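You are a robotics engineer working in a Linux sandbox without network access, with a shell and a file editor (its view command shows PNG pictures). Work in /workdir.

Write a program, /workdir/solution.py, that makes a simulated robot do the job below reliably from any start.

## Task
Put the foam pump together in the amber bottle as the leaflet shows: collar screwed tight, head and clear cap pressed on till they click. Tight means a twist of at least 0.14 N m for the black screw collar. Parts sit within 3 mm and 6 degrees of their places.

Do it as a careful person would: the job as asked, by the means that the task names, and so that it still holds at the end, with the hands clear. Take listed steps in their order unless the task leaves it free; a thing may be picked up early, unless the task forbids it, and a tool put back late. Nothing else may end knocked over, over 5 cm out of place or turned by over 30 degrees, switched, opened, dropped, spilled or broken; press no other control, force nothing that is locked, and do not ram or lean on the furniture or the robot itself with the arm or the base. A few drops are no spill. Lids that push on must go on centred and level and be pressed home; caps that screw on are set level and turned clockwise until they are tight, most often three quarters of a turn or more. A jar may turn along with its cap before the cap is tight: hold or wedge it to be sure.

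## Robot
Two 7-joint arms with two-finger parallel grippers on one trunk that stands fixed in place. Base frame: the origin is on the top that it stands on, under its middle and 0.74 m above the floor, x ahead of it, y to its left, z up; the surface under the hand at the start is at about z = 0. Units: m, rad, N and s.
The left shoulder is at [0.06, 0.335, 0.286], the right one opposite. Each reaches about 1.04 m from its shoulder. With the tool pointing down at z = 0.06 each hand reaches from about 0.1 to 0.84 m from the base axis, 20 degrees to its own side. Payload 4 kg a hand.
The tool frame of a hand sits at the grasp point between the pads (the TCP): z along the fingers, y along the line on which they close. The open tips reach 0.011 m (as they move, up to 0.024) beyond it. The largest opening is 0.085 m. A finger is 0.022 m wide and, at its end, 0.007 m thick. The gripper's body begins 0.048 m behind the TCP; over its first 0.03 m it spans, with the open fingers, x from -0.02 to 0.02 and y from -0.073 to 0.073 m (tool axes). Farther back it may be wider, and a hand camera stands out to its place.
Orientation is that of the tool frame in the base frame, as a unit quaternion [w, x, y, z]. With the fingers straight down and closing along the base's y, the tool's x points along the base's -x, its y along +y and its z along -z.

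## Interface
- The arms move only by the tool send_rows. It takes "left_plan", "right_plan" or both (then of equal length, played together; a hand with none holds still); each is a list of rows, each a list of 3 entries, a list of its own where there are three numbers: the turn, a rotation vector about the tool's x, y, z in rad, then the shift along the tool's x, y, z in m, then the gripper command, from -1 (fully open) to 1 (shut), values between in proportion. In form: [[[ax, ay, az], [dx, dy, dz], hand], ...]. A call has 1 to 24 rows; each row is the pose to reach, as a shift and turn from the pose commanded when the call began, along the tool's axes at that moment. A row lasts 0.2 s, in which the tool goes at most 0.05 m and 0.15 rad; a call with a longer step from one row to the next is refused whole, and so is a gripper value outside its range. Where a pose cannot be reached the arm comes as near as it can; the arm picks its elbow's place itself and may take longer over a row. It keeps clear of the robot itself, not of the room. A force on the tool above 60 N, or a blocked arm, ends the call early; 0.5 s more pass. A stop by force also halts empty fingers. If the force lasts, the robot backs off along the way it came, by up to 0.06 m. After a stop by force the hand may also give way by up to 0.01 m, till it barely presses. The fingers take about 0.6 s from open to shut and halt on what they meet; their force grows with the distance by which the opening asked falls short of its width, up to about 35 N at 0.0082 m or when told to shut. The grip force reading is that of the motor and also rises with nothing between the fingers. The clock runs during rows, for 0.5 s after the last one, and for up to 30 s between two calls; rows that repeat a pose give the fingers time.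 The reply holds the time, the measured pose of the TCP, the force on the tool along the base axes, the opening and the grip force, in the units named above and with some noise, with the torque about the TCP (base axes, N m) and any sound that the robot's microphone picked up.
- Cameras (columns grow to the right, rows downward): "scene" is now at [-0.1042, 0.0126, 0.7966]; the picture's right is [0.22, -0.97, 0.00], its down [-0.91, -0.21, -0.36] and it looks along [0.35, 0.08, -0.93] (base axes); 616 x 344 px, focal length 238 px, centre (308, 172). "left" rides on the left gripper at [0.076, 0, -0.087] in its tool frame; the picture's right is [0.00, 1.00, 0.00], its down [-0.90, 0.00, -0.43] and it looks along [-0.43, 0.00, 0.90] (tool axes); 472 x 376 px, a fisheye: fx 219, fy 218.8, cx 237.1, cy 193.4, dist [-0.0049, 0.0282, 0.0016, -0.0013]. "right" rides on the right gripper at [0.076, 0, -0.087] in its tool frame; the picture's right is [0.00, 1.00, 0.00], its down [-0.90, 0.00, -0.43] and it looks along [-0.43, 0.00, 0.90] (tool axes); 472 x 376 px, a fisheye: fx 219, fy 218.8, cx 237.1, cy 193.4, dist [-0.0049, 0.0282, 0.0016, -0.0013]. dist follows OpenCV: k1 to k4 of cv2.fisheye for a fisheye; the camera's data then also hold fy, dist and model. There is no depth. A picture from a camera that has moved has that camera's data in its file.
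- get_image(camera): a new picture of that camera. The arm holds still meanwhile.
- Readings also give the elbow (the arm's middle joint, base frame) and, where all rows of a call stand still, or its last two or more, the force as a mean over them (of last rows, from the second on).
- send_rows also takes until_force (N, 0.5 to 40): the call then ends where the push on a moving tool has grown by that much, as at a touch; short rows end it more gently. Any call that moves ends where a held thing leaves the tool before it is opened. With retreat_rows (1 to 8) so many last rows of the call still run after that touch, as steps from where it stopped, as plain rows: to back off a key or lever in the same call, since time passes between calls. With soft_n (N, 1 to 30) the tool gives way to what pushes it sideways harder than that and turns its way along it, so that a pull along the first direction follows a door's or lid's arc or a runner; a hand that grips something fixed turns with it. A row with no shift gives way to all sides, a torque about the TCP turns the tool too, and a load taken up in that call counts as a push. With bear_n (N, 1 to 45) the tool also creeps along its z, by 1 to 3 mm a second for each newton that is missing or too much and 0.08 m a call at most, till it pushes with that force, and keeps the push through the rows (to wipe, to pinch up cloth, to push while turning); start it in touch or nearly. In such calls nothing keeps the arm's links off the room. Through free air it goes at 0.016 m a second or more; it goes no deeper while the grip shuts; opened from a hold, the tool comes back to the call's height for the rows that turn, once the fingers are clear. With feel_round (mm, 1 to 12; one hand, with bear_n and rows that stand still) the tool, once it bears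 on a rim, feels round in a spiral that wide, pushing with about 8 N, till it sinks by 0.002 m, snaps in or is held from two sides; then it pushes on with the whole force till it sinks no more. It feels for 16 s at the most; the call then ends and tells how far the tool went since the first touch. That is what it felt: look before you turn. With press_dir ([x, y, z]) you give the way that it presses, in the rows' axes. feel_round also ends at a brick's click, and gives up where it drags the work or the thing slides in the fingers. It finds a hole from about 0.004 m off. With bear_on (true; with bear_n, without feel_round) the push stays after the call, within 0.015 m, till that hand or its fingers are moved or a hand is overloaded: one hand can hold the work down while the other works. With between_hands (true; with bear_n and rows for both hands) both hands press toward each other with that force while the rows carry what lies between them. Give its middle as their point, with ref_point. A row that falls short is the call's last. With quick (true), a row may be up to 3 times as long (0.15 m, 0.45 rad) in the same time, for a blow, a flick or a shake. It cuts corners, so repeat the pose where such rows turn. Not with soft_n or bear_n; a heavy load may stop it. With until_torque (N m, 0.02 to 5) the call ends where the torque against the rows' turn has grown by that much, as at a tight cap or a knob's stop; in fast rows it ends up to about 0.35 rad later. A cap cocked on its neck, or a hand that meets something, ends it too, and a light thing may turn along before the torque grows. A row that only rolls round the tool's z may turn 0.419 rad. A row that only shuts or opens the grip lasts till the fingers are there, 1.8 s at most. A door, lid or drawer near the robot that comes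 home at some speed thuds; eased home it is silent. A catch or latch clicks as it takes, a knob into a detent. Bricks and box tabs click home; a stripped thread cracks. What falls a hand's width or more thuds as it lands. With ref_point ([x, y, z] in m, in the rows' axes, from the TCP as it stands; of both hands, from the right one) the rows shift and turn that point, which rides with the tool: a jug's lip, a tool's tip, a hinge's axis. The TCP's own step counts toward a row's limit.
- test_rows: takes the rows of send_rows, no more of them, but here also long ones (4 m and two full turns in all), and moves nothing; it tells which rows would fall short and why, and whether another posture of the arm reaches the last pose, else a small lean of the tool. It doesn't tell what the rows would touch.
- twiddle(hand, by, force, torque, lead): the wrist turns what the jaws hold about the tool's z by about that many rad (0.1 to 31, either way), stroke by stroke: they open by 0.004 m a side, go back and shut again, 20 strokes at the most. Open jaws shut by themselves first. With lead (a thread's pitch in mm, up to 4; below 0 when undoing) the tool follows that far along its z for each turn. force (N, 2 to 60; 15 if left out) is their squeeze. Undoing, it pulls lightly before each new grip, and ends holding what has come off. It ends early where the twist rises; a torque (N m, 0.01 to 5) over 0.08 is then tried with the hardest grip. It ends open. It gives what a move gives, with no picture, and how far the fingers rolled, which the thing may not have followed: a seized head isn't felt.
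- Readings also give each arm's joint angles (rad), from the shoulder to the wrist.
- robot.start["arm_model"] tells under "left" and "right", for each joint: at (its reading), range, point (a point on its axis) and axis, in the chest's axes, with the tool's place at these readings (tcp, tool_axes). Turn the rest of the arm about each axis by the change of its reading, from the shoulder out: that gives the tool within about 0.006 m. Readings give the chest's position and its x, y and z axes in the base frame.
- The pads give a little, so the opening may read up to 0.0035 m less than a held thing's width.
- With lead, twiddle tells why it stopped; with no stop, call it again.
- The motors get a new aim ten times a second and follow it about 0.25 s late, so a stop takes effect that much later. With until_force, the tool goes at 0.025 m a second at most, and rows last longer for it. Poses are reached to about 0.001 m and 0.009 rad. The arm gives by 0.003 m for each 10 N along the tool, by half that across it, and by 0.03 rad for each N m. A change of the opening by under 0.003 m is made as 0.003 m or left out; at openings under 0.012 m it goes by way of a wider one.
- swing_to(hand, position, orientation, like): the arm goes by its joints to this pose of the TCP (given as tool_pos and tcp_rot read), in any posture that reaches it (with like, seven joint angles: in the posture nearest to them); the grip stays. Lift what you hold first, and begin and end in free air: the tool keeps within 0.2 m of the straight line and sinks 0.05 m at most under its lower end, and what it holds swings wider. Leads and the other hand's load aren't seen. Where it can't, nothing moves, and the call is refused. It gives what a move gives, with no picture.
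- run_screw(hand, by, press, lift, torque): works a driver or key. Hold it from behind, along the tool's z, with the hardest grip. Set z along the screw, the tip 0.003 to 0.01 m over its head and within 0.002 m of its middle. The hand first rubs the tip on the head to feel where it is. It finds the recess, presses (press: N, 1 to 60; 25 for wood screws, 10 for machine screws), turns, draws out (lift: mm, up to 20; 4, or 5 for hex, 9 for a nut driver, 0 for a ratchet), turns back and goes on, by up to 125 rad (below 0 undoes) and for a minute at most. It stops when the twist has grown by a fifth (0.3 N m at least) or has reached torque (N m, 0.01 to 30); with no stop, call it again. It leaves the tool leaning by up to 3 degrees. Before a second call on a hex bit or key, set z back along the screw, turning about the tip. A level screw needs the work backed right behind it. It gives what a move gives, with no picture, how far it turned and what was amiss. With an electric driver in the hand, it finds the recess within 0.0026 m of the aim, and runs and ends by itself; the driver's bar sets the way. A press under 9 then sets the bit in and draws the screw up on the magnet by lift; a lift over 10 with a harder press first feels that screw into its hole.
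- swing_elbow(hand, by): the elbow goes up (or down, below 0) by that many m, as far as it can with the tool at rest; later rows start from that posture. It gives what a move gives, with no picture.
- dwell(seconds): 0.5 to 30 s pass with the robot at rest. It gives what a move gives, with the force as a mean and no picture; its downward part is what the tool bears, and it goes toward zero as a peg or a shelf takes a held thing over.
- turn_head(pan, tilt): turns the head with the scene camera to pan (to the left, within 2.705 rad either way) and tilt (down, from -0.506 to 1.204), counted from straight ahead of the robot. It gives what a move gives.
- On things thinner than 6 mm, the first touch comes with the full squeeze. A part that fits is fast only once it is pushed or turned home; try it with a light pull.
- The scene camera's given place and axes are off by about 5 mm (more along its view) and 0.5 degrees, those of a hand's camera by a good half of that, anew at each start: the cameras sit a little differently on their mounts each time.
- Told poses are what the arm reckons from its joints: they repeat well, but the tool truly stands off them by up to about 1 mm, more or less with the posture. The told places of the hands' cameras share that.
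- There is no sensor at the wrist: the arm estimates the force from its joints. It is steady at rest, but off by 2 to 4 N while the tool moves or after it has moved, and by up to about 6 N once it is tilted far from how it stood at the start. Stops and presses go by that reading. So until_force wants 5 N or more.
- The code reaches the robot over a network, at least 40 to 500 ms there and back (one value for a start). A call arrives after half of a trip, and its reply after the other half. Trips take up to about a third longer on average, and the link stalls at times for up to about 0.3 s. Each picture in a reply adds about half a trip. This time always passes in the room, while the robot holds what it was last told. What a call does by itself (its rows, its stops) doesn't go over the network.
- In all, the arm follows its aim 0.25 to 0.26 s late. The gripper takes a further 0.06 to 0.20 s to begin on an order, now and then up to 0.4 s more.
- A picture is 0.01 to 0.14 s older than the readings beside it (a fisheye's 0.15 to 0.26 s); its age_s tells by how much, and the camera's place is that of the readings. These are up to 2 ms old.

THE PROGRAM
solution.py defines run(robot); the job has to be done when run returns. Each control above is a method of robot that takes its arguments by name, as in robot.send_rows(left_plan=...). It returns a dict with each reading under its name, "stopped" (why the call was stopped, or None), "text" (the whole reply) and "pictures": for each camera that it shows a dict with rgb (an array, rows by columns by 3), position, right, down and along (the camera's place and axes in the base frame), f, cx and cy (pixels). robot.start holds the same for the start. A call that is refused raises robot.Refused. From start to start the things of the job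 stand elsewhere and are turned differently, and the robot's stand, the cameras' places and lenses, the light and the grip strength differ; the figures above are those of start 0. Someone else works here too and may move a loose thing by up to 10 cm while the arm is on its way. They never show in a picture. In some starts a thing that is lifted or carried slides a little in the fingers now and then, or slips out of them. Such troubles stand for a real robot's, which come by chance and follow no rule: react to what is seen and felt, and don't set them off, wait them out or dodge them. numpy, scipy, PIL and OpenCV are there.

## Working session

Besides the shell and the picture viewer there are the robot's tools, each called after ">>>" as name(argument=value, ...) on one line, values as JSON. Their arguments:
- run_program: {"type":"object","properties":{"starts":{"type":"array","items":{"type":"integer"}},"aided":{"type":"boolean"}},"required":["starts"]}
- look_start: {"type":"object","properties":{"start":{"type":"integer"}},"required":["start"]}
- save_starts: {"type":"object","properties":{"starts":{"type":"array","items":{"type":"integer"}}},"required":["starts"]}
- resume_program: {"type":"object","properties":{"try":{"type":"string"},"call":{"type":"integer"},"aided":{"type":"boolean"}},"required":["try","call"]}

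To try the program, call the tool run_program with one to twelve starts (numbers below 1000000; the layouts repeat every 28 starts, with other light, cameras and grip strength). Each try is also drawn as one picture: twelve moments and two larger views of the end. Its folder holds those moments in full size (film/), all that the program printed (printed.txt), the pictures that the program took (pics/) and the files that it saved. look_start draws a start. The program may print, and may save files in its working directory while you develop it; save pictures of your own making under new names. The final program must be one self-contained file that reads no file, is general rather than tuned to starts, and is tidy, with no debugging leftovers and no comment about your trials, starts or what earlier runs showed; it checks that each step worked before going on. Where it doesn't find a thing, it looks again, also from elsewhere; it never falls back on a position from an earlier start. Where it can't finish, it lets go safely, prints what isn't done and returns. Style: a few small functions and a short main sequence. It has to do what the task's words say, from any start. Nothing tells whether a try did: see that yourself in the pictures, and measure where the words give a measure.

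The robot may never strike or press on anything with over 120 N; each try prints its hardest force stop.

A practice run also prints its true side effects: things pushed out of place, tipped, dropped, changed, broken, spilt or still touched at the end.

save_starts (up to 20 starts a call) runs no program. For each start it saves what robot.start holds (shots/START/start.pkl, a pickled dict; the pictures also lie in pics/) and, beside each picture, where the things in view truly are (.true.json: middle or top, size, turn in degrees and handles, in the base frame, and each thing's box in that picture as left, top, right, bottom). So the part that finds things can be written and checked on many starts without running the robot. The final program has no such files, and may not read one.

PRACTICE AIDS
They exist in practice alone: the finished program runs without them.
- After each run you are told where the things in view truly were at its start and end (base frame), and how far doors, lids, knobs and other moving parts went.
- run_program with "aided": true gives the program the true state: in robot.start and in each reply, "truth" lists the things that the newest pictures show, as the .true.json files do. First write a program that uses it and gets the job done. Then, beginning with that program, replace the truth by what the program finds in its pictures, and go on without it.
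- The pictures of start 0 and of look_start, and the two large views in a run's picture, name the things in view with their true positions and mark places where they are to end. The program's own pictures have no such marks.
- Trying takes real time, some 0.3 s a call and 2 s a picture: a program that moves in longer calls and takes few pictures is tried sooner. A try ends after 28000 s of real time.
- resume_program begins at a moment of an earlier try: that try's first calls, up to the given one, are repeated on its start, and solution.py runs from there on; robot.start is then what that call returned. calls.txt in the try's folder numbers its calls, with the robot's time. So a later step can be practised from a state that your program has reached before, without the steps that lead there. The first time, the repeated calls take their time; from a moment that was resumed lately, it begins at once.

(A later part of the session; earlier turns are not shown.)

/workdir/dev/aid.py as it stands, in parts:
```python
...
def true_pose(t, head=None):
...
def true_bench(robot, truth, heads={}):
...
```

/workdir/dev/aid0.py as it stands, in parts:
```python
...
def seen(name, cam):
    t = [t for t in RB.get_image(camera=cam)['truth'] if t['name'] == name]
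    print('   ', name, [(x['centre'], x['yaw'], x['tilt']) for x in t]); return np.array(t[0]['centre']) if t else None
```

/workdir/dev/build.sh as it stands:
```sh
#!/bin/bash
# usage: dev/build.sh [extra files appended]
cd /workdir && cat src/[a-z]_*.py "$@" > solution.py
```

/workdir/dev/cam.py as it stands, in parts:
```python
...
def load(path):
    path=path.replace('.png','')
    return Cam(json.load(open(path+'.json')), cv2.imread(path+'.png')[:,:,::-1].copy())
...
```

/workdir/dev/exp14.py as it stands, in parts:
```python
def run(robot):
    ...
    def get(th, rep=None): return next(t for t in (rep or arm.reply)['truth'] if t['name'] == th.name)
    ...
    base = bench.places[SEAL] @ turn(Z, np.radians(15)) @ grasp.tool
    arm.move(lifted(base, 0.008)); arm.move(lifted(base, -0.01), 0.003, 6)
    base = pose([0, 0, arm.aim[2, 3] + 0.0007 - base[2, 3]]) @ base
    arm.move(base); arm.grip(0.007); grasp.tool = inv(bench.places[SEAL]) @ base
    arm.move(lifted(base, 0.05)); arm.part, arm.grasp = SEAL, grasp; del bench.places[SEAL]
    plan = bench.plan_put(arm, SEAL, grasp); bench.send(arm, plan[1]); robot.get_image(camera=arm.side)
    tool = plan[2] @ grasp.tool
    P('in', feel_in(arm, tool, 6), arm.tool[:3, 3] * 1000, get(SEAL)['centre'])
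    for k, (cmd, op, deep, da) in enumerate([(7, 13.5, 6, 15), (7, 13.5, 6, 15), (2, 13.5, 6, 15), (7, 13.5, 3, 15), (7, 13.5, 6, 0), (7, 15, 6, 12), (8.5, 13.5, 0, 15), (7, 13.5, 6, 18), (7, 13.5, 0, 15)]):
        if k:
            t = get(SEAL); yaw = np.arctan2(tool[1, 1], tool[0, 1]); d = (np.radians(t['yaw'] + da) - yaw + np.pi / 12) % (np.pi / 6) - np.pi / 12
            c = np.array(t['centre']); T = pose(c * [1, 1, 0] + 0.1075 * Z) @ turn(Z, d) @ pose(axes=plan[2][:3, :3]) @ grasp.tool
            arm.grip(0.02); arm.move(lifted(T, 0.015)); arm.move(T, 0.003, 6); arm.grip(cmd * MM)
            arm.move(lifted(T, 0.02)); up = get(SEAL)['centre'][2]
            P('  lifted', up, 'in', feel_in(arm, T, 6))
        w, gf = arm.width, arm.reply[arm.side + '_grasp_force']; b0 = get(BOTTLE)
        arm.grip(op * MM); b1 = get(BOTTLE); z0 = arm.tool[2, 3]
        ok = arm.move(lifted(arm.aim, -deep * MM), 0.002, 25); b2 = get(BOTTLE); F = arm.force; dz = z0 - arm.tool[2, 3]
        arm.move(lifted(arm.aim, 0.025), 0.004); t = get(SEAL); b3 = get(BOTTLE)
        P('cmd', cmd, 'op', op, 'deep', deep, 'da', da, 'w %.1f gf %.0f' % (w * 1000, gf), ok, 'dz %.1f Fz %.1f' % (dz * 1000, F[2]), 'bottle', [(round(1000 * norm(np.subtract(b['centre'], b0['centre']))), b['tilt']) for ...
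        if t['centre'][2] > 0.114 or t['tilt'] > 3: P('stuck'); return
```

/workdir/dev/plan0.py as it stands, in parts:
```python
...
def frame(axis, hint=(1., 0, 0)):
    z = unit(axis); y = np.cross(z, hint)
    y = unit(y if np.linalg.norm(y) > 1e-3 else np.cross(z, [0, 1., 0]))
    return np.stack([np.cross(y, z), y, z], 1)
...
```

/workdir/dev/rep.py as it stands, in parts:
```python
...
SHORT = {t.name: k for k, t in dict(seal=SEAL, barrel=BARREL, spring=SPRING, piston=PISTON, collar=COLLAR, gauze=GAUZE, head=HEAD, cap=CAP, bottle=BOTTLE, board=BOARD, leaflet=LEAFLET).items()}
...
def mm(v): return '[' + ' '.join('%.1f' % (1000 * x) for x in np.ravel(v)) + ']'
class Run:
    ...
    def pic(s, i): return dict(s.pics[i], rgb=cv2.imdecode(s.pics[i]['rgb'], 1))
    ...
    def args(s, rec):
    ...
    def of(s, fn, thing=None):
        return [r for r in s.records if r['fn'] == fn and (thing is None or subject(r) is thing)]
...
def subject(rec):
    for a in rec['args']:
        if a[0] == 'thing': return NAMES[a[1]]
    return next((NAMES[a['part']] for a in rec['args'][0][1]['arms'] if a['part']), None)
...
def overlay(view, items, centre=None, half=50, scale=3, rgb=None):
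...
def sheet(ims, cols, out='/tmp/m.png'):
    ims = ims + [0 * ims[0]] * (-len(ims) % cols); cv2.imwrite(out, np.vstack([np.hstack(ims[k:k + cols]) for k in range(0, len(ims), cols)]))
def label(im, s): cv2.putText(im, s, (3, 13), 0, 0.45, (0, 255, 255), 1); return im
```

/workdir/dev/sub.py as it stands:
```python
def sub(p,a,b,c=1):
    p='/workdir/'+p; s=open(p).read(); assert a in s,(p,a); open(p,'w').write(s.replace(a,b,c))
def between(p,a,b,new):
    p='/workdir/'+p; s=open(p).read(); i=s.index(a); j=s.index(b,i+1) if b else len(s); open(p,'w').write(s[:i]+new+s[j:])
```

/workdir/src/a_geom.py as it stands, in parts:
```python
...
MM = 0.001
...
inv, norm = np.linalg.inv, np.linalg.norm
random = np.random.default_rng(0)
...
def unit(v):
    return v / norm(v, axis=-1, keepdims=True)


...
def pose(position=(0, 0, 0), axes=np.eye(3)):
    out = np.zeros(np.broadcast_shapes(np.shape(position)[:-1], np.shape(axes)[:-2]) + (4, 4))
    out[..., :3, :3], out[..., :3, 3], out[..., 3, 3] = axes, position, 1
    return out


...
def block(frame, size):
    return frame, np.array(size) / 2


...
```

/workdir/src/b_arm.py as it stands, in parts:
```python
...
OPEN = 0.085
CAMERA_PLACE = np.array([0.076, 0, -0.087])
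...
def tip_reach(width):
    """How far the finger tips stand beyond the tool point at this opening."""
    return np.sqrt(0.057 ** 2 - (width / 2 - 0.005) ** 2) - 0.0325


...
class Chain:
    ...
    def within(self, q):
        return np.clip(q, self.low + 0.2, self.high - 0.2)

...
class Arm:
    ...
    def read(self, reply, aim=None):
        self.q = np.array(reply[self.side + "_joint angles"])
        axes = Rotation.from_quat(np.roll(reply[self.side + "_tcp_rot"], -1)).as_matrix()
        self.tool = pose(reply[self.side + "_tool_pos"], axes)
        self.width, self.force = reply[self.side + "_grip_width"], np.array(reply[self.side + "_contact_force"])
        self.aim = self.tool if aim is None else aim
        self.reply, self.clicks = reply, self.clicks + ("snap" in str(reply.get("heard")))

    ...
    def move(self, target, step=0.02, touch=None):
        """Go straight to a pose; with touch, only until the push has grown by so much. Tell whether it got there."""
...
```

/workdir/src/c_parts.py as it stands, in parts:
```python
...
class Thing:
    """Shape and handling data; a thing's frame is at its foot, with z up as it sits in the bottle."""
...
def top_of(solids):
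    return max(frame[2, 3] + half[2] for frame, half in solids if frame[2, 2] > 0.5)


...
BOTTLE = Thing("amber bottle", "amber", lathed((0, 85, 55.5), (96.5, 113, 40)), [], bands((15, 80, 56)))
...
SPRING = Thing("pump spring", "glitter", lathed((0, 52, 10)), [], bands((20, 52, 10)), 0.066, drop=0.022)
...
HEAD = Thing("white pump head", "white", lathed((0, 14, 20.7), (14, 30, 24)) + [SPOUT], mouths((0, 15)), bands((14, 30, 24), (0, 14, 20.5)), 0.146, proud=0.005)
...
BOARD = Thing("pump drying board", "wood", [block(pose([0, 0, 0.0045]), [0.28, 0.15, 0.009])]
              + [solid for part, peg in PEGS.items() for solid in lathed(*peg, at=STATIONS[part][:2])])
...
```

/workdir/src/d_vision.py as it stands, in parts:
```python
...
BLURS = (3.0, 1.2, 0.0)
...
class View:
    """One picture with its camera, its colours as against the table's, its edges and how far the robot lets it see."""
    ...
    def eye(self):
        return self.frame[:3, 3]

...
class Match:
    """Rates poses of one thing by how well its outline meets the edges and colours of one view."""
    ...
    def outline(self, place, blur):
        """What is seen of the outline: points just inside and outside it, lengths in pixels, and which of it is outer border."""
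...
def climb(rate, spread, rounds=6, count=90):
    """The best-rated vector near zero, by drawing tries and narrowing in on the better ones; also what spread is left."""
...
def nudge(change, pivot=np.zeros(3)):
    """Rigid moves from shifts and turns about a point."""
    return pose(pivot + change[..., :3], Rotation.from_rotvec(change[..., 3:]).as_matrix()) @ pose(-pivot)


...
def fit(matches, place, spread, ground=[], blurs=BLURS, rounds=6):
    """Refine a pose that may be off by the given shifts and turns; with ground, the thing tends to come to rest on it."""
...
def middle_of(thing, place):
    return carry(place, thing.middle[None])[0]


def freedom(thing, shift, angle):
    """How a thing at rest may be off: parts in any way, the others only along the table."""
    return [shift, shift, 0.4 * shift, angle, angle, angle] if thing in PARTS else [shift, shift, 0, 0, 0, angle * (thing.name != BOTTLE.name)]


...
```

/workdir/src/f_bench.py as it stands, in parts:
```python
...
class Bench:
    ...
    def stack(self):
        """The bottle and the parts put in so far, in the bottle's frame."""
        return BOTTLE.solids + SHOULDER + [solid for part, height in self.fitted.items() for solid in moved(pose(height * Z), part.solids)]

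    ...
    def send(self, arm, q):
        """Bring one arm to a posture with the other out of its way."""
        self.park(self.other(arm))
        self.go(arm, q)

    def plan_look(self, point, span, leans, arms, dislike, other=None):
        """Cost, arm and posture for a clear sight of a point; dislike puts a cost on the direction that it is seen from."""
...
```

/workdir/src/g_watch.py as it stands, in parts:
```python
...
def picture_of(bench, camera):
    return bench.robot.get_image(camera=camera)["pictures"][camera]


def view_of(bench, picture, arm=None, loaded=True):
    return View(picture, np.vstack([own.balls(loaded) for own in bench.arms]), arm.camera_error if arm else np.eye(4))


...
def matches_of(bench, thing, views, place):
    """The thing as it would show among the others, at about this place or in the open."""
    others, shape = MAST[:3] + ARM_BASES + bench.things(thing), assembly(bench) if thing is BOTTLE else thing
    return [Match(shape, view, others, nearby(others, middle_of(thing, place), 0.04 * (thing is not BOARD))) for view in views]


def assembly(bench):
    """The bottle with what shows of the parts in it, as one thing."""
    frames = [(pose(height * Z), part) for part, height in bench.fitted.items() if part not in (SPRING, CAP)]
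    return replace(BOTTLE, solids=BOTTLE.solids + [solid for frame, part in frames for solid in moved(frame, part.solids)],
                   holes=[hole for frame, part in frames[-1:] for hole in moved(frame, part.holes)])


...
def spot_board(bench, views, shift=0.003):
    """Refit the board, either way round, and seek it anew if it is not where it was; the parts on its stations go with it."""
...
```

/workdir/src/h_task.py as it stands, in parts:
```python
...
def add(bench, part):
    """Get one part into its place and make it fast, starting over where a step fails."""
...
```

```bash
cd /workdir && tail -n 30 runs/052_start*/log.txt | cut -c1-220
```

```text
==> runs/052_start24/log.txt <==
in True [195.6 151.8 137. ] [0.199, 0.166, 0.112]
cmd 7 op 13.5 deep 6 da 15 w 8.8 gf 11 True dz 7.5 Fz 2.6 bottle [(1, 1), (0, 0), (0, 0)] seal z 0.112 0
  lifted 0.132 in True
cmd 7 op 13.5 deep 6 da 15 w 8.4 gf 24 True dz 1.9 Fz 10.1 bottle [(1, 1), (0, 0), (0, 0)] seal z 0.132 6
stuck

==> runs/052_start4/log.txt <==
in True [ 189.9 -241.5  136.7] [0.176, -0.236, 0.112]
cmd 7 op 13.5 deep 6 da 15 w 8.8 gf 11 True dz 0.6 Fz 11.8 bottle [(1, 0), (0, 0), (1, 0)] seal z 0.13 1
stuck
```

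```bash
cd /workdir && python3 - <<'E'
exec(open('dev/sub.py').read())
between('dev/exp14.py', "enumerate([(7, 13.5", "):\n        if k", "enumerate([(7, 13.5, 14, 15), (7, 13.5, 14, 15), (7, 13.5, 14, 0), (7, 13.5, 14, 12), (8.5, 13.5, 14, 15), (8.5, 13.5, 14, 0), (7, 15, 14, 18), (8.5, 13.5, 0, 15), (2, 13.5, 14, 15)]")
sub('dev/exp14.py', "-deep * MM), 0.002, 25)", "-deep * MM), 0.002, 35)")
E
dev/build.sh dev/aid.py dev/exp14.py
```

```text
(no output)
```

>>> run_program(starts=[24,4], aided=true)

```text
start 24: the program ran to its end; ended at 150 s after 100 calls; force stops 0; side effects: fp seal is still touched; fp seal does not stay where it was left; picture: runs/053_start24/film.png
truly, at the start (base frame, m): amber bottle middle [0.199, 0.166, 0.057], turned -102.0 degrees; neck seal middle [0.112, 0.015, 0.026], turned -90.0 degrees; pump barrel middle [0.192, -0.195, 0.072], turned -90.0 degrees; pump spring middle [0.112, -0.055, 0.035], turned -90.0 degrees; teal piston middle [0.172, 0.005, 0.035], turned -25.0 degrees; yellow gauze insert middle [0.112, -0.125, 0.031], turned -90.0 degrees; black screw collar middle [0.192, -0.055, 0.028], turned -90.0 degrees; white pump head middle [0.032, -0.241, 0.011], turned -141.0 degrees; clear dust cap middle [0.192, -0.125, 0.036], turned -90.0 degrees; leaflet middle [0.414, 0.129, 0.133], turned -81.0 degrees; pump drying board middle [0.152, -0.09, 0.047], turned -90.0 degrees
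truly, at the end (base frame, m): amber bottle middle [0.2, 0.167, 0.057], turned -106.0 degrees; neck seal middle [0.199, 0.167, 0.13], turned -120.0 degrees; pump barrel middle [0.192, -0.195, 0.072], turned -90.0 degrees; pump spring middle [0.112, -0.055, 0.035], turned -90.0 degrees; teal piston middle [0.172, 0.005, 0.035], turned -25.0 degrees; yellow gauze insert middle [0.112, -0.125, 0.031], turned -90.0 degrees; black screw collar middle [0.192, -0.055, 0.028], turned -90.0 degrees; white pump head middle [0.032, -0.241, 0.011], turned -141.0 degrees; clear dust cap middle [0.192, -0.125, 0.036], turned -90.0 degrees; leaflet middle [0.414, 0.129, 0.133], turned -81.0 degrees; pump drying board middle [0.152, -0.09, 0.047], turned -90.0 degrees

start 4: the program ran to its end; ended at 32 s after 18 calls; force stops 0; side effects: fp seal is still touched; picture: runs/053_start4/film.png
truly, at the start (base frame, m): amber bottle middle [0.176, -0.236, 0.057], turned -37.0 degrees; neck seal middle [0.196, -0.348, 0.026], turned -44.0 degrees; pump barrel middle [0.472, -0.42, 0.012], turned -11.0 degrees; pump spring middle [0.247, -0.396, 0.035], turned -44.0 degrees; teal piston middle [0.342, -0.469, 0.035], turned -26.0 degrees; yellow gauze insert middle [0.297, -0.444, 0.031], turned -44.0 degrees; black screw collar middle [0.302, -0.338, 0.028], turned -44.0 degrees; white pump head middle [0.385, -0.558, 0.015], turned -38.0 degrees; clear dust cap middle [0.353, -0.386, 0.036], turned -44.0 degrees; leaflet middle [0.205, 0.073, 0.133], turned -40.0 degrees; pump drying board middle [0.3, -0.391, 0.047], turned -44.0 degrees
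truly, at the end (base frame, m): amber bottle middle [0.176, -0.236, 0.057], turned -37.0 degrees; neck seal middle [0.172, -0.235, 0.124], turned -67.0 degrees; pump barrel middle [0.472, -0.42, 0.012], turned -11.0 degrees; pump spring middle [0.247, -0.396, 0.035], turned -44.0 degrees; teal piston middle [0.342, -0.469, 0.035], turned -26.0 degrees; yellow gauze insert middle [0.297, -0.444, 0.031], turned -44.0 degrees; black screw collar middle [0.302, -0.338, 0.028], turned -44.0 degrees; white pump head middle [0.385, -0.558, 0.015], turned -38.0 degrees; clear dust cap middle [0.353, -0.386, 0.036], turned -44.0 degrees; pump drying board middle [0.3, -0.391, 0.047], turned -44.0 degrees; leaflet middle [0.205, 0.073, 0.133], turned -40.0 degrees
```

```bash
cd /workdir && tail -n 30 runs/053_start*/log.txt | cut -c1-220
```

```text
==> runs/053_start24/log.txt <==
in True [196.3 151.9 136.9] [0.199, 0.166, 0.112]
cmd 7 op 13.5 deep 14 da 15 w 8.8 gf 11 True dz 16.8 Fz 3.1 bottle [(1, 1), (0, 0), (0, 0)] seal z 0.112 0
  lifted 0.132 in True
cmd 7 op 13.5 deep 14 da 15 w 8.8 gf 27 True dz 14.8 Fz 1.8 bottle [(1, 1), (0, 0), (0, 0)] seal z 0.112 0
  lifted 0.133 in True
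cmd 7 op 13.5 deep 14 da 0 w 10.0 gf 26 True dz 14.2 Fz 3.4 bottle [(0, 0), (0, 0), (0, 0)] seal z 0.112 0
  lifted 0.132 in True
cmd 7 op 13.5 deep 14 da 12 w 9.2 gf 27 True dz 13.8 Fz 2.1 bottle [(0, 0), (0, 0), (0, 0)] seal z 0.112 0
  lifted 0.132 in False
cmd 8.5 op 13.5 deep 14 da 15 w 9.2 gf 2 True dz 14.1 Fz 3.1 bottle [(0, 0), (0, 0), (0, 0)] seal z 0.112 0
  lifted 0.131 in False
cmd 8.5 op 13.5 deep 14 da 0 w 9.6 gf 24 True dz 14.3 Fz 2.2 bottle [(0, 0), (0, 0), (0, 0)] seal z 0.112 0
  lifted 0.131 in True
cmd 7 op 15 deep 14 da 18 w 8.8 gf 27 True dz 14.7 Fz 2.1 bottle [(1, 1), (0, 0), (0, 0)] seal z 0.112 0
  lifted 0.132 in False
cmd 8.5 op 13.5 deep 0 da 15 w 9.2 gf 4 True dz 0.1 Fz 2.9 bottle [(0, 0), (0, 0), (0, 0)] seal z 0.112 0
  lifted 0.112 in False
cmd 2 op 13.5 deep 14 da 15 w 2.4 gf 0 True dz 13.5 Fz 2.0 bottle [(0, 0), (0, 0), (0, 0)] seal z 0.131 5
stuck

==> runs/053_start4/log.txt <==
in True [ 189.6 -241.2  136.9] [0.175, -0.236, 0.112]
cmd 7 op 13.5 deep 14 da 15 w 8.8 gf 27 True dz 2.0 Fz 21.6 bottle [(1, 1), (1, 2), (0, 0)] seal z 0.124 7
stuck
```

```bash
cd /workdir && cat > /tmp/t3.py <<'E'
exec(open('/workdir/dev/rep.py').read())
for name in sys.argv[1:]:
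    r = Run(name); seen = set(); out = {'L': [], 'R': []}
    for rec in r.records:
        if rec['fn'] not in ('confirm', 'spot', 'spot_board'): continue
        snap = rec['args'][0][1]
        lst = next(a for a in rec['args'] if a[0] == 'list')[1]
        a = lst[-1]
        if a[1][1] in seen: continue
        seen.add(a[1][1])
        k = int(np.abs(a[3] - snap['arms'][1]['camera_error']).max() < 1e-9); arm = snap['arms'][k]
        if arm['part']: continue
        w = arm['width']; tip = tip_reach(w)
        pads = Thing('p', 'mixed', [block(pose([0, side * (y - .0425 + w / 2), -0.008 + tip - tip_reach(OPEN)]), [0.0217, thick, 0.037]) for side in (-1, 1) for y, thick in ((0.04325, 0.0015), (0.0465, 0.005))])
        view = View(r.pic(a[1][1]), np.zeros((0, 4)), a[3]).within(arm['tool'])
        if norm(view.eye - CAMERA_PLACE) > .01: continue
        f = fit([Match(pads, view, [])], np.eye(4), [0.002, 0.002, 0.002, 0, 0, 0.004], blurs=BLURS)
        out['LR'[k]].append('w%.0f %s q%.2f' % (1000 * w, mm(f.place[:3, 3] @ view.frame[:3, :3]), f.quality))
    for k, v in out.items(): print(name, k, ' | '.join(v[:7]))
E
python3 /tmp/t3.py 051_start4 051_start2 051_start19 051_start24
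```

```text
051_start4 L w20 [-1.7 4.3 8.4] q0.19 | w20 [0.2 0.9 1.2] q0.19
051_start4 R w85 [-0.8 0.0 -0.2] q0.29 | w85 [-0.1 -0.9 0.0] q0.29 | w85 [-0.1 -0.6 0.2] q0.27 | w85 [-0.1 -0.6 -0.1] q0.31 | w85 [-0.3 -0.1 0.5] q0.28 | w85 [-0.7 -0.6 -0.1] q0.32 | w85 [0.0 -0.0 0.2] q0.28
051_start2 L w85 [-1.4 -0.3 -0.3] q0.30 | w85 [-0.4 -0.3 0.4] q0.29 | w57 [0.1 -1.1 -1.1] q0.29 | w57 [0.4 -1.0 -1.0] q0.27 | w57 [-1.3 -0.2 -1.3] q0.34 | w57 [-0.3 -0.1 -0.4] q0.31 | w57 [-1.2 -1.1 -1.5] q0.34
051_start2 R w20 [0.1 1.1 -0.1] q0.32 | w20 [0.6 0.9 -0.9] q0.30 | w20 [-0.0 -0.2 -0.3] q0.32 | w20 [1.9 3.5 6.5] q0.25 | w20 [-0.4 0.7 -0.0] q0.31 | w20 [0.5 0.1 -0.5] q0.31 | w20 [-0.1 0.5 -0.4] q0.28
051_start19 L w57 [-0.5 0.3 -0.0] q0.33 | w57 [-0.1 -0.0 -0.1] q0.31 | w57 [-0.2 0.5 0.1] q0.31 | w28 [-0.5 1.1 0.3] q0.26 | w28 [-0.1 0.3 -1.0] q0.34 | w28 [-0.4 1.2 -0.2] q0.34 | w31 [-0.8 1.0 -0.3] q0.33
051_start19 R w85 [-0.3 0.2 0.1] q0.27 | w85 [0.3 -0.0 -0.2] q0.28 | w20 [0.2 0.5 -0.2] q0.30 | w20 [-0.0 1.8 6.5] q0.25 | w20 [0.5 0.3 -0.8] q0.34 | w32 [-0.9 0.2 -0.4] q0.32 | w32 [0.3 0.4 -0.2] q0.32
051_start24 L w85 [0.2 -0.4 0.3] q0.29 | w85 [-0.4 0.1 0.4] q0.31 | w85 [-0.5 -0.6 0.4] q0.30 | w85 [1.0 -0.1 0.4] q0.32 | w57 [0.5 -0.3 -0.1] q0.31 | w57 [-0.8 -0.6 -0.3] q0.26 | w57 [-0.1 -0.5 0.4] q0.31
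051_start24 R w20 [0.9 0.7 -0.7] q0.25 | w32 [0.3 0.1 -0.0] q0.32 | w32 [0.3 0.8 -0.5] q0.25 | w32 [0.7 0.4 -0.5] q0.32 | w65 [0.3 0.7 0.2] q0.29 | w65 [0.0 0.6 -0.2] q0.30 | w71 [1.0 0.6 0.2] q0.25
```

```bash
cd /workdir && cat > /tmp/t4.py <<'E'
exec(open('/workdir/dev/rep.py').read())
def pads_at(w):
    return Thing('p', 'mixed', [block(pose([0, side * (y - .0425 + w / 2), -0.008 + tip_reach(w) - tip_reach(OPEN)]), [0.0217, thick, 0.037]) for side in (-1, 1) for y, thick in ((0.04325, 0.0015), (0.0465, 0.005))])
def remount(pairs, blurs, scale=1):
    total = np.eye(4)
    for blur in blurs:
        outlines = [m.outline(p, blur) for m, p, w in pairs]
        def rate(ch):
            N = inv(nudge(ch, 0.13 * Z))
            return sum(w * m.rate(o, m.view.frame @ N @ inv(m.view.frame) @ p, blur) for (m, p, w), o in zip(pairs, outlines))
        N = nudge(climb(rate, scale * np.array([MM, MM, MM, .004, .004, .003]) * (1 if blur else .5), 8), 0.13 * Z)
        for v in {m.view for m, p, w in pairs}: v.frame = v.frame @ N
        total = total @ N
    return total
def bearing(m, place):
    R = m.view.frame[:3, :3]; p = place
    for blur, sp in ((3., .004), (1.2, .002), (0., .001)):
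        o = m.outline(p, blur)
        d = climb(lambda c: m.rate(o, pose(c @ R[:, :2].T) @ p, blur), np.array([sp, sp]), 6)
        p = pose(R[:, :2] @ d) @ p
    return (p[:3, 3] - place[:3, 3]) @ R, m.rate(o, p[None], 0.)[0] / (o[1].sum() + 20), o[1].sum()
for name in sys.argv[1:]:
    r = Run(name); seen = set(); views = [[], []]; tb = None
    for rec in r.of('spot_board'):
        b, vs = r.args(rec)[:2]; t = rec['truth'].get(BOARD.name) or rec['truth'][SPRING.name]
        if tb is None: tb = t; b0 = b
        if t['centre'] != tb['centre']: break
        for v, a in zip(vs, rec['args'][1][1]):
            k = int(np.abs(a[3] - b.arms[1].camera_error).max() < 1e-9)
            if len(views[k]) < 4 and Match(BOARD, v, []).outline(b.places[BOARD], 0.)[1].sum() > 500: views[k].append(v)
    allv = views[0] + views[1]; spot_board(b0, allv, 0.008); board = b0.places[BOARD]
    corr = [np.eye(4), np.eye(4)]; t0 = time.time()
    ms = {v: matches_of(b0, BOARD, [v], board)[0] for v in allv}
    for it in range(3):
        for k in (0, 1):
            if len(views[k]) < 2: continue
            if it == 0:
                v0 = View(r.pic(0), np.zeros((0, 4)))  # placeholder
            pairs = [(ms[v], board, 1) for v in views[k]]
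            corr[k] = corr[k] @ remount(pairs, (1.2, 0.), 0.7 ** it)
        f = fit(list(ms.values()), board, freedom(BOARD, MM, .003), blurs=BLURS[1:]); board = f.place
    print(name, [len(v) for v in views], 'q%.2f' % f.quality, mm(board[:2, 3] - tb['centre'][:2]), [(mm((c @ [0, 0, .13, 1])[:3] - .13 * Z), np.degrees(Rotation.from_matrix(c[:3, :3]).as_rotvec()).round(2)) for c in corr], round(time.time() - t0))
    rows = [[], []]
    for rec in r.records:
        if rec['fn'] not in ('confirm', 'spot') or subject(rec) not in (BOTTLE,): continue
        b, th, vs = r.args(rec)[:3]; place = true_pose(rec['truth'][th.name])
        for v, a in zip(vs, rec['args'][2][1]):
            if a[1][1] in seen: continue
            seen.add(a[1][1]); k = int(np.abs(a[3] - b.arms[1].camera_error).max() < 1e-9)
            v.frame = v.frame @ corr[k]
            m = matches_of(b, th, [v], place)[0]
            if m.outline(place, 0.)[1].sum() < 150: continue
            d, q, n = bearing(m, place)
            if q > .15: rows[k].append(1000 * d[:2])
    for k in (0, 1):
        if rows[k]: print('   ', 'LR'[k], len(rows[k]), 'mean', np.mean(rows[k], 0), 'sd', np.std(rows[k], 0))
E
export OMP_NUM_THREADS=1; python3 /tmp/t4.py 051_start2 051_start4 > /tmp/a.txt & python3 /tmp/t4.py 051_start24 051_start19 > /tmp/b.txt; wait; cat /tmp/a.txt /tmp/b.txt
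```

```text
051_start2 [4, 4] q0.35 [-0.1 0.7] [('[0.5 0.6 -0.8]', array([-0.07, -0.38, -0.2 ])), ('[0.6 0.1 -1.6]', array([ 0.07, -0.11,  0.13]))] 4
    L 9 mean [0.437 0.297] sd [1.033 1.126]
    R 15 mean [0.953 0.625] sd [0.751 0.721]
051_start4 [0, 4] q0.40 [0.4 -0.1] [('[0.0 0.0 0.0]', array([0., 0., 0.])), ('[0.7 0.4 -0.8]', array([ 0.17, -0.21,  0.08]))] 2
    L 2 mean [0.003 2.66 ] sd [0.051 0.284]
    R 21 mean [0.68  0.681] sd [0.803 0.774]
051_start24 [4, 4] q0.35 [-1.0 0.3] [('[0.9 -0.2 -1.6]', array([-0.27, -0.42, -0.19])), ('[0.4 0.4 -0.8]', array([ 0.28, -0.36, -0.34]))] 5
    L 31 mean [ 0.643 -0.37 ] sd [0.869 0.956]
    R 13 mean [0.253 0.278] sd [0.641 0.66 ]
051_start19 [4, 4] q0.31 [0.4 0.5] [('[1.2 -0.2 -1.4]', array([-0.12,  0.05, -0.28])), ('[-0.4 0.2 -2.1]', array([-0.01, -0.  ,  0.05]))] 4
    L 29 mean [ 0.264 -0.197] sd [0.484 0.688]
    R 16 mean [0.233 0.088] sd [1.148 1.037]
```

```bash
cd /workdir
cat > dev/exp15.py <<'E'

def run(robot):
    np.set_printoptions(precision=2, suppress=True, linewidth=200)
    out = open('log.txt', 'w')
    def P(*a): print(*a, file=out, flush=True)
    bench = true_bench(robot, robot.start['truth'])
    pt = bench.places[BOTTLE][:3, 3] + 0.1 * Z
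    for k in range(6):
        plan = bench.plan_look(pt, 0.22, (0.2, 0.9), bench.arms, lambda w: random.uniform(0, 3))
        bench.send(*plan[1:]); arm = plan[1]
        if k % 2: arm.move(arm.aim @ pose([0.03, 0, 0]))
        A = picture_of(bench, arm.side); B = picture_of(bench, arm.side); robot.dwell(seconds=1.5); C = picture_of(bench, arm.side)
        def sh(a, b):
            g = [np.float32(np.asarray(x['rgb']).mean(2))[90:220, 150:330] for x in (a, b)]
            w = np.eye(2, 3, dtype=np.float32); cv2.findTransformECC(g[0], g[1], w, cv2.MOTION_TRANSLATION); return w[:, 2]
        P(arm.side, A.get('age_s'), 'px A-C', sh(A, C), 'B-C', sh(B, C), 'pos A-C', 1000 * np.subtract(A['position'], C['position']), 'along', 220 * np.subtract(A['along'], C['along']), 'reply-C', 1000 * ((arm.tool @ np.r_[CAMERA_PLACE, 1])[:3] - C['position']))
    P({k: v for k, v in C.items() if k != 'rgb'})
E
dev/build.sh dev/aid.py dev/exp15.py
```

```text
(no output)
```

>>> run_program(starts=[19], aided=true)

```text
start 19: the program ran to its end; ended at 98 s after 40 calls; force stops 0; side effects: none; picture: runs/054_start19/film.png
truly, at the start (base frame, m): amber bottle middle [0.197, 0.152, 0.057], turned -123.0 degrees; neck seal middle [0.112, 0.015, 0.026], turned -90.0 degrees; pump barrel middle [0.192, -0.195, 0.072], turned -90.0 degrees; pump spring middle [0.112, -0.055, 0.035], turned -90.0 degrees; teal piston middle [0.22, 0.098, 0.009], turned -4.0 degrees; yellow gauze insert middle [0.112, -0.125, 0.031], turned -90.0 degrees; black screw collar middle [0.192, -0.055, 0.028], turned -90.0 degrees; white pump head middle [0.057, -0.156, 0.011], turned -177.0 degrees; clear dust cap middle [0.192, -0.125, 0.036], turned -90.0 degrees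; leaflet middle [0.435, 0.272, 0.133], turned -89.0 degrees
truly, at the end (base frame, m): amber bottle middle [0.197, 0.152, 0.057], turned -123.0 degrees; neck seal middle [0.112, 0.015, 0.026], turned -90.0 degrees; pump barrel middle [0.192, -0.195, 0.072], turned -90.0 degrees; pump spring middle [0.112, -0.055, 0.035], turned -90.0 degrees; teal piston middle [0.22, 0.098, 0.009], turned -4.0 degrees; yellow gauze insert middle [0.112, -0.125, 0.031], turned -90.0 degrees; black screw collar middle [0.192, -0.055, 0.028], turned -90.0 degrees; white pump head middle [0.057, -0.156, 0.011], turned -177.0 degrees; clear dust cap middle [0.192, -0.125, 0.036], turned -90.0 degrees; leaflet middle [0.435, 0.272, 0.133], turned -89.0 degrees; pump drying board middle [0.152, -0.09, 0.047], turned -90.0 degrees
```

```bash
cd /workdir && cat runs/054_start*/log.txt | cut -c1-420
```

```text
right 0.211 px A-C [ 0.2  -0.08] B-C [ 0.05 -0.05] pos A-C [ 0.1 -0.1 -0.1] along [0. 0. 0.] reply-C [-0.77 -0.33 -0.16]
right 0.227 px A-C [-0.06 -0.08] B-C [ 0.02 -0.08] pos A-C [ 0.1  0.2 -0.1] along [-0.04 -0.04  0.04] reply-C [-0.67 -0.12 -0.15]
right 0.219 px A-C [-0.01  0.06] B-C [-0.01  0.  ] pos A-C [0. 0. 0.] along [0.   0.04 0.  ] reply-C [-0.54  0.09  0.  ]
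right 0.206 px A-C [-0.02  0.19] B-C [0.02 0.09] pos A-C [-0.1 -0.1 -0.1] along [0.11 0.22 0.13] reply-C [-0.46 -0.09 -0.67]
right 0.235 px A-C [-0.05 -0.47] B-C [-0.09  0.11] pos A-C [-0.2  0.   0.2] along [0.04 0.11 0.09] reply-C [-0.27 -0.28 -0.09]
left 0.202 px A-C [0.05 0.07] B-C [-0.01  0.01] pos A-C [ 0.  -0.2 -0.1] along [0.02 0.11 0.11] reply-C [ 0.17 -0.53  1.27]
{'position': array([0.28, 0.02, 0.26]), 'right': array([-0.92, -0.26,  0.28]), 'down': array([0.03, 0.68, 0.73]), 'along': array([-0.38,  0.68, -0.62]), 'f': 219.0, 'cx': 237.1, 'cy': 193.4, 'fy': 218.8, 'dist': array([-0.  ,  0.03,  0.  , -0.  ]), 'model': 'fisheye', 'age_s': 0.179}
```

```bash
cd /workdir && cat > /tmp/t5.py <<'E'
exec(open('/workdir/dev/rep.py').read())
r = Run(sys.argv[1]); ims = []
for rec in r.of('check_hold')[:6]:
    b, arm, pics = r.args(rec); A = assembly(b); B = true_pose(rec['truth'][BOTTLE.name])
    for p, own in pics:
        v = view_of(b, p, own, loaded=False); v.rgb = p['rgb']
        pt = (B @ [0, 0, top_of(b.stack()) + .012, 1])[:3]
        ims.append(label(overlay(v, [(A, B), (arm.part, arm.tool @ inv(arm.grasp.tool))], pt, 55, 3), '%s %s' % (SHORT[arm.part.name], 'own' if own is arm else 'helper')))
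sheet(ims, 4)
E
python3 /tmp/t5.py 051_start19
```

```text
(no output)
```

View /tmp/m.png

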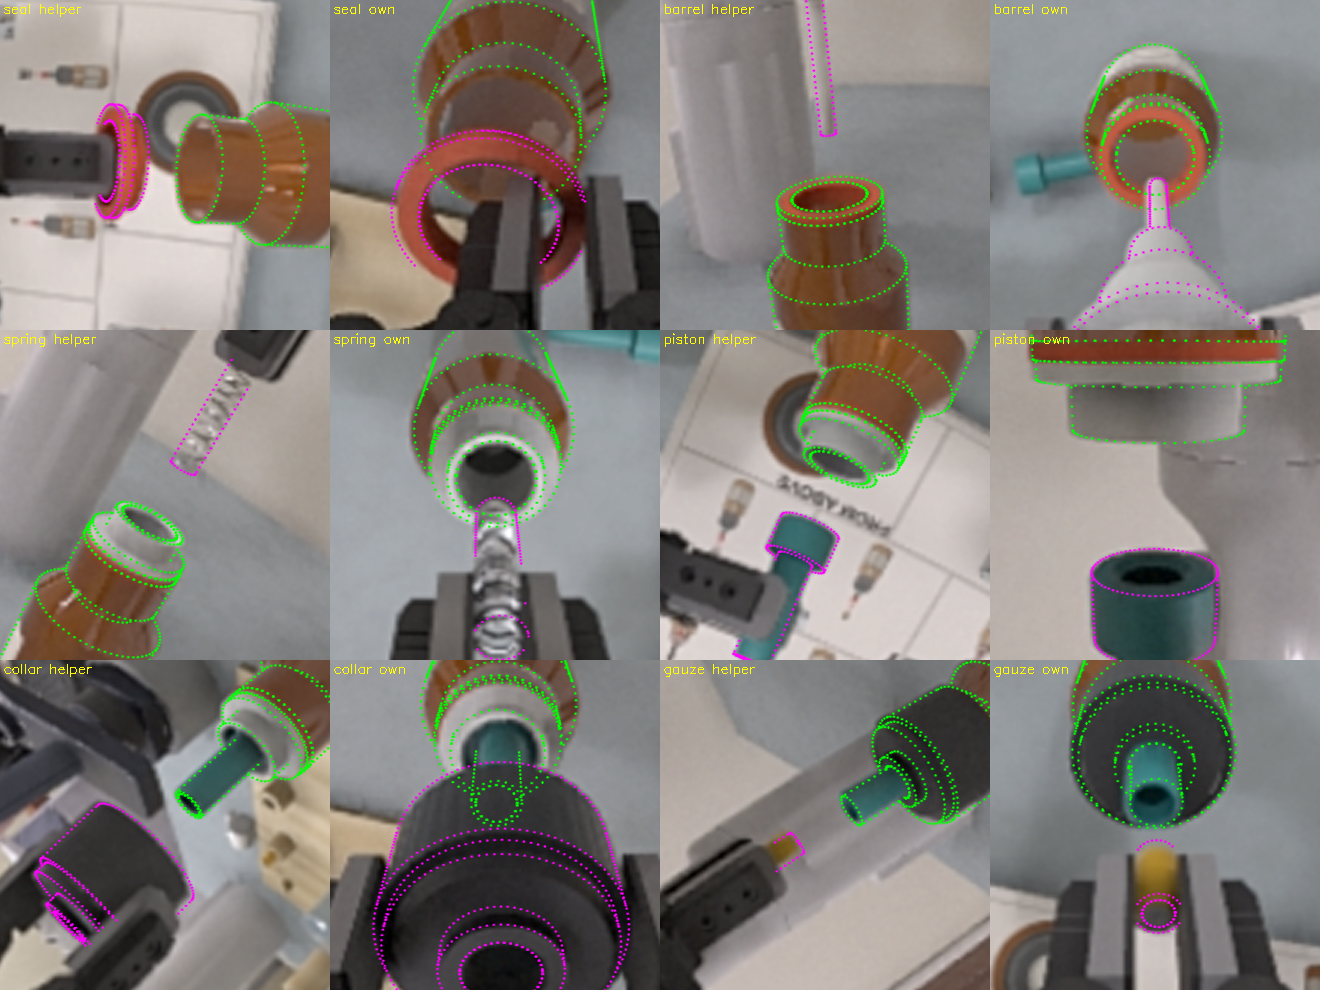

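```bash
cd /workdir && cat > /tmp/t6.py <<'E'
exec(open('/workdir/dev/rep.py').read())
def bearing(match, place, spread=0.0015):
    find = fit([match], place, [spread] * 3 + [0] * 3, blurs=BLURS[1:])
    ray = middle_of(match.thing, place) - match.view.eye
    across = np.eye(3) - np.outer(unit(ray), unit(ray))
    return across, across @ (find.place - place)[:3, 3], find, norm(ray)
def solve(items, doubt):
    W, p = np.diag(1 / np.square(doubt)), np.zeros(3)
    for A, d, w in items: W = W + w * A; p = p + w * A @ d
    return np.linalg.solve(W, p)
out = []
for name in sys.argv[1:]:
    r = Run(name)
    for rec in r.of('check_hold'):
        b, arm, pics = r.args(rec); part = arm.part; T = rec['truth']
        B = b.places[BOTTLE]; P = arm.tool @ inv(arm.grasp.tool)
        eb = np.array(T[BOTTLE.name]['centre']) * [1, 1, 0] - B[:3, 3]; ep = np.array(T[part.name]['centre']) - (P @ [0.0035 * (part is HEAD), 0, part.height / 2, 1])[:3]
        row = dict(name=name, part=part.name, eb=eb, ep=ep, tool=arm.tool, views=[])
        for p, own in pics:
            mb = matches_of(b, BOTTLE, [view_of(b, p, own)], B)[0]; mp = Match(part, view_of(b, p, own, loaded=False), [])
            Ab, db, fb, rb = bearing(mb, B); Ap, dp, fp, rp = bearing(mp, P)
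            row['views'].append(dict(own=own is arm, Ab=Ab, db=db, qb=fb.quality, nb=fb.length, rb=rb, Ap=Ap, dp=dp, qp=fp.quality, np=fp.length, rp=rp))
        out.append(row)
    pickle.dump([x for x in out if x['name'] == name], open(f'/tmp/rel_{name}.pkl', 'wb'))
E
export OMP_NUM_THREADS=1; python3 /tmp/t6.py 051_start2 051_start4 051_start19 & python3 /tmp/t6.py 051_start24; wait
cat > /tmp/t7.py <<'E'
import pickle, glob, numpy as np
np.set_printoptions(precision=1, suppress=True, linewidth=200)
rows = [x for f in sorted(glob.glob('/tmp/rel_*.pkl')) for x in pickle.load(open(f, 'rb'))]
def solve(items, doubt):
    W, p = np.diag(1 / np.square(doubt)), np.zeros(3)
    for A, d, w in items: W = W + w * A; p = p + w * A @ d
    return np.linalg.solve(W, p)
def tr(q, n): return np.clip(q * (n + 20) / 40, 0, 1) * (q > .08)
E = {}
for x in rows:
    V = x['views']; true = (x['eb'] - x['ep'])
    est = dict(none=np.zeros(3),
      own=solve([(v['Ab'], v['db'], tr(v['qb'], v['nb']) / .0007 ** 2) for v in V if v['own']], [.002, .002, .0007]),
      both=solve([(v['Ab'], v['db'], tr(v['qb'], v['nb']) / (.0007 if v['own'] else .0013) ** 2) for v in V], [.002, .002, .0007]),
      rel=solve([(v['Ab'], v['db'] - v['dp'] * (v['qp'] > .1), tr(v['qb'], v['nb']) / (.0006 if v['qp'] > .1 else .0007 if v['own'] else .0013) ** 2) for v in V], [.002, .002, .0015]),
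      relhalf=solve([(v['Ab'], v['db'] - v['dp'] * (v['qp'] > .1) * (.5 if v['own'] else .8), tr(v['qb'], v['nb']) / (.0006 if v['own'] else .0009) ** 2) for v in V], [.002, .002, .001]))
    print(x['name'][4:], x['part'][-6:], 'ep', 1000 * x['ep'], *['%s %s' % (k, 1000 * (e - true)[:2]) for k, e in est.items()], ' '.join('%.2f/%d,%.2f/%d' % (v['qb'], v['nb'], v['qp'], v['np']) for v in V))
    for k, e in est.items(): E.setdefault(k, []).append(1000 * (e - true)[:2])
for k, e in E.items(): print(k, 'rms %.2f max %.1f' % (np.sqrt(np.mean(np.square(e))), np.linalg.norm(e, axis=1).max()))
E
python3 /tmp/t7.py
```

```text
start19 k seal ep [-0.5 -0.1  0.1] none [ 0.3 -0.7] own [ 0.8 -0.1] both [0.8 0. ] rel [ 0.3 -0.5] relhalf [ 0.6 -0.4] 0.21/361,0.31/166 0.38/406,0.33/321
start19 barrel ep [-0.  -0.1  0.1] none [ 1.7 -0.2] own [-0.1 -1.4] both [ 0.  -1.2] rel [ 0.3 -0.7] relhalf [ 0.1 -0.9] 0.29/477,0.24/351 0.40/489,0.24/642
start19 spring ep [ 0.  -0.4  0.3] none [ 0.3 -0.4] own [-0.4  0.2] both [-0.3  0.2] rel [-1.  -0.3] relhalf [-0.8 -0.2] 0.18/603,0.33/78 0.26/772,0.32/123
start19 piston ep [-1.   0.8  0.1] none [-0.4  0.2] own [-0.4  1.3] both [-0.2  0.4] rel [-0.6 -0.3] relhalf [-0.3  0.1] 0.18/660,0.41/181 0.22/1017,0.29/271
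start19 collar ep [-0.6 -0.3  0.3] none [ 1.1 -1. ] own [ 1.  -1.1] both [ 0.5 -0.8] rel [ 0.2 -0.8] relhalf [ 0.4 -0.8] 0.22/629,0.22/292 0.26/613,0.22/862
start19 insert ep [-0.2  0.1  0.3] none [1.1 0.2] own [ 0.3 -0.4] both [ 0.4 -0.2] rel [-0.5 -0.1] relhalf [-0.2 -0.3] 0.27/654,0.65/24 0.26/830,0.19/87
start2 k seal ep [ 0.3 -0.4  0.4] none [ 1.2 -0.9] own [ 0.8 -0.6] both [ 1.2 -0.5] rel [ 0.6 -0.5] relhalf [ 0.9 -0.5] 0.28/382,0.12/125 0.37/409,0.39/331
start2 barrel ep [ 0.4 -0.4  1.5] none [ 0.8 -0.4] own [ 0.8 -0.4] both [-0.2  1.5] rel [-0.1  0.2] relhalf [-0.2  0.6] 0.33/511,0.28/290 0.00/0,0.11/910
start24 k seal ep [ 0.1 -0.6  0.7] none [-0.1 -0.4] own [-0.5 -1.1] both [-0.4 -0.8] rel [-0.  -0.5] relhalf [-0.2 -0.6] 0.17/348,0.17/173 0.38/411,0.30/325
start24 barrel ep [-0.3  0.2  0.2] none [ 0.2 -0.1] own [-0.2  0.2] both [-0.1  0.3] rel [-0.5 -0.3] relhalf [-0.4 -0.1] 0.34/519,0.20/428 0.43/477,0.23/631
start24 spring ep [0.1 0.1 0.5] none [0.7 1. ] own [0.4 0.8] both [0.4 0.9] rel [0.  0.4] relhalf [0.2 0.6] 0.20/642,0.24/81 0.30/751,0.33/110
start24 piston ep [-0.  -0.  -0.4] none [0.5 0.4] own [-0.1  1.5] both [-0.3  1.7] rel [-0.3  0.8] relhalf [-0.3  1.2] 0.17/655,0.27/125 0.29/734,0.23/276
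start24 collar ep [-0.3  0.5 -0.2] none [-1.2  1.2] own [-0.5  0.7] both [-0.6  1. ] rel [-0.4  0.5] relhalf [-0.5  0.7] 0.17/650,0.22/344 0.24/618,0.21/855
start24 insert ep [ 0.9  0.6 -0.5] none [ 0.8 -0.4] own [0.9 0. ] both [0.6 0.2] rel [-0.2 -0.3] relhalf [ 0.1 -0.1] 0.26/637,0.60/22 0.27/817,0.14/74
start4 k seal ep [-0.8 -0.3 -0.3] none [-0.3  0.1] own [-2.8  0.6] both [-2.6  0.6] rel [-1.5  0.3] relhalf [-2.   0.4] 0.31/368,0.31/85 0.31/390,0.29/290
none rms 0.74 max 1.7
own rms 0.88 max 2.9
both rms 0.84 max 2.6
rel rms 0.54 max 1.6
relhalf rms 0.63 max 2.0
```

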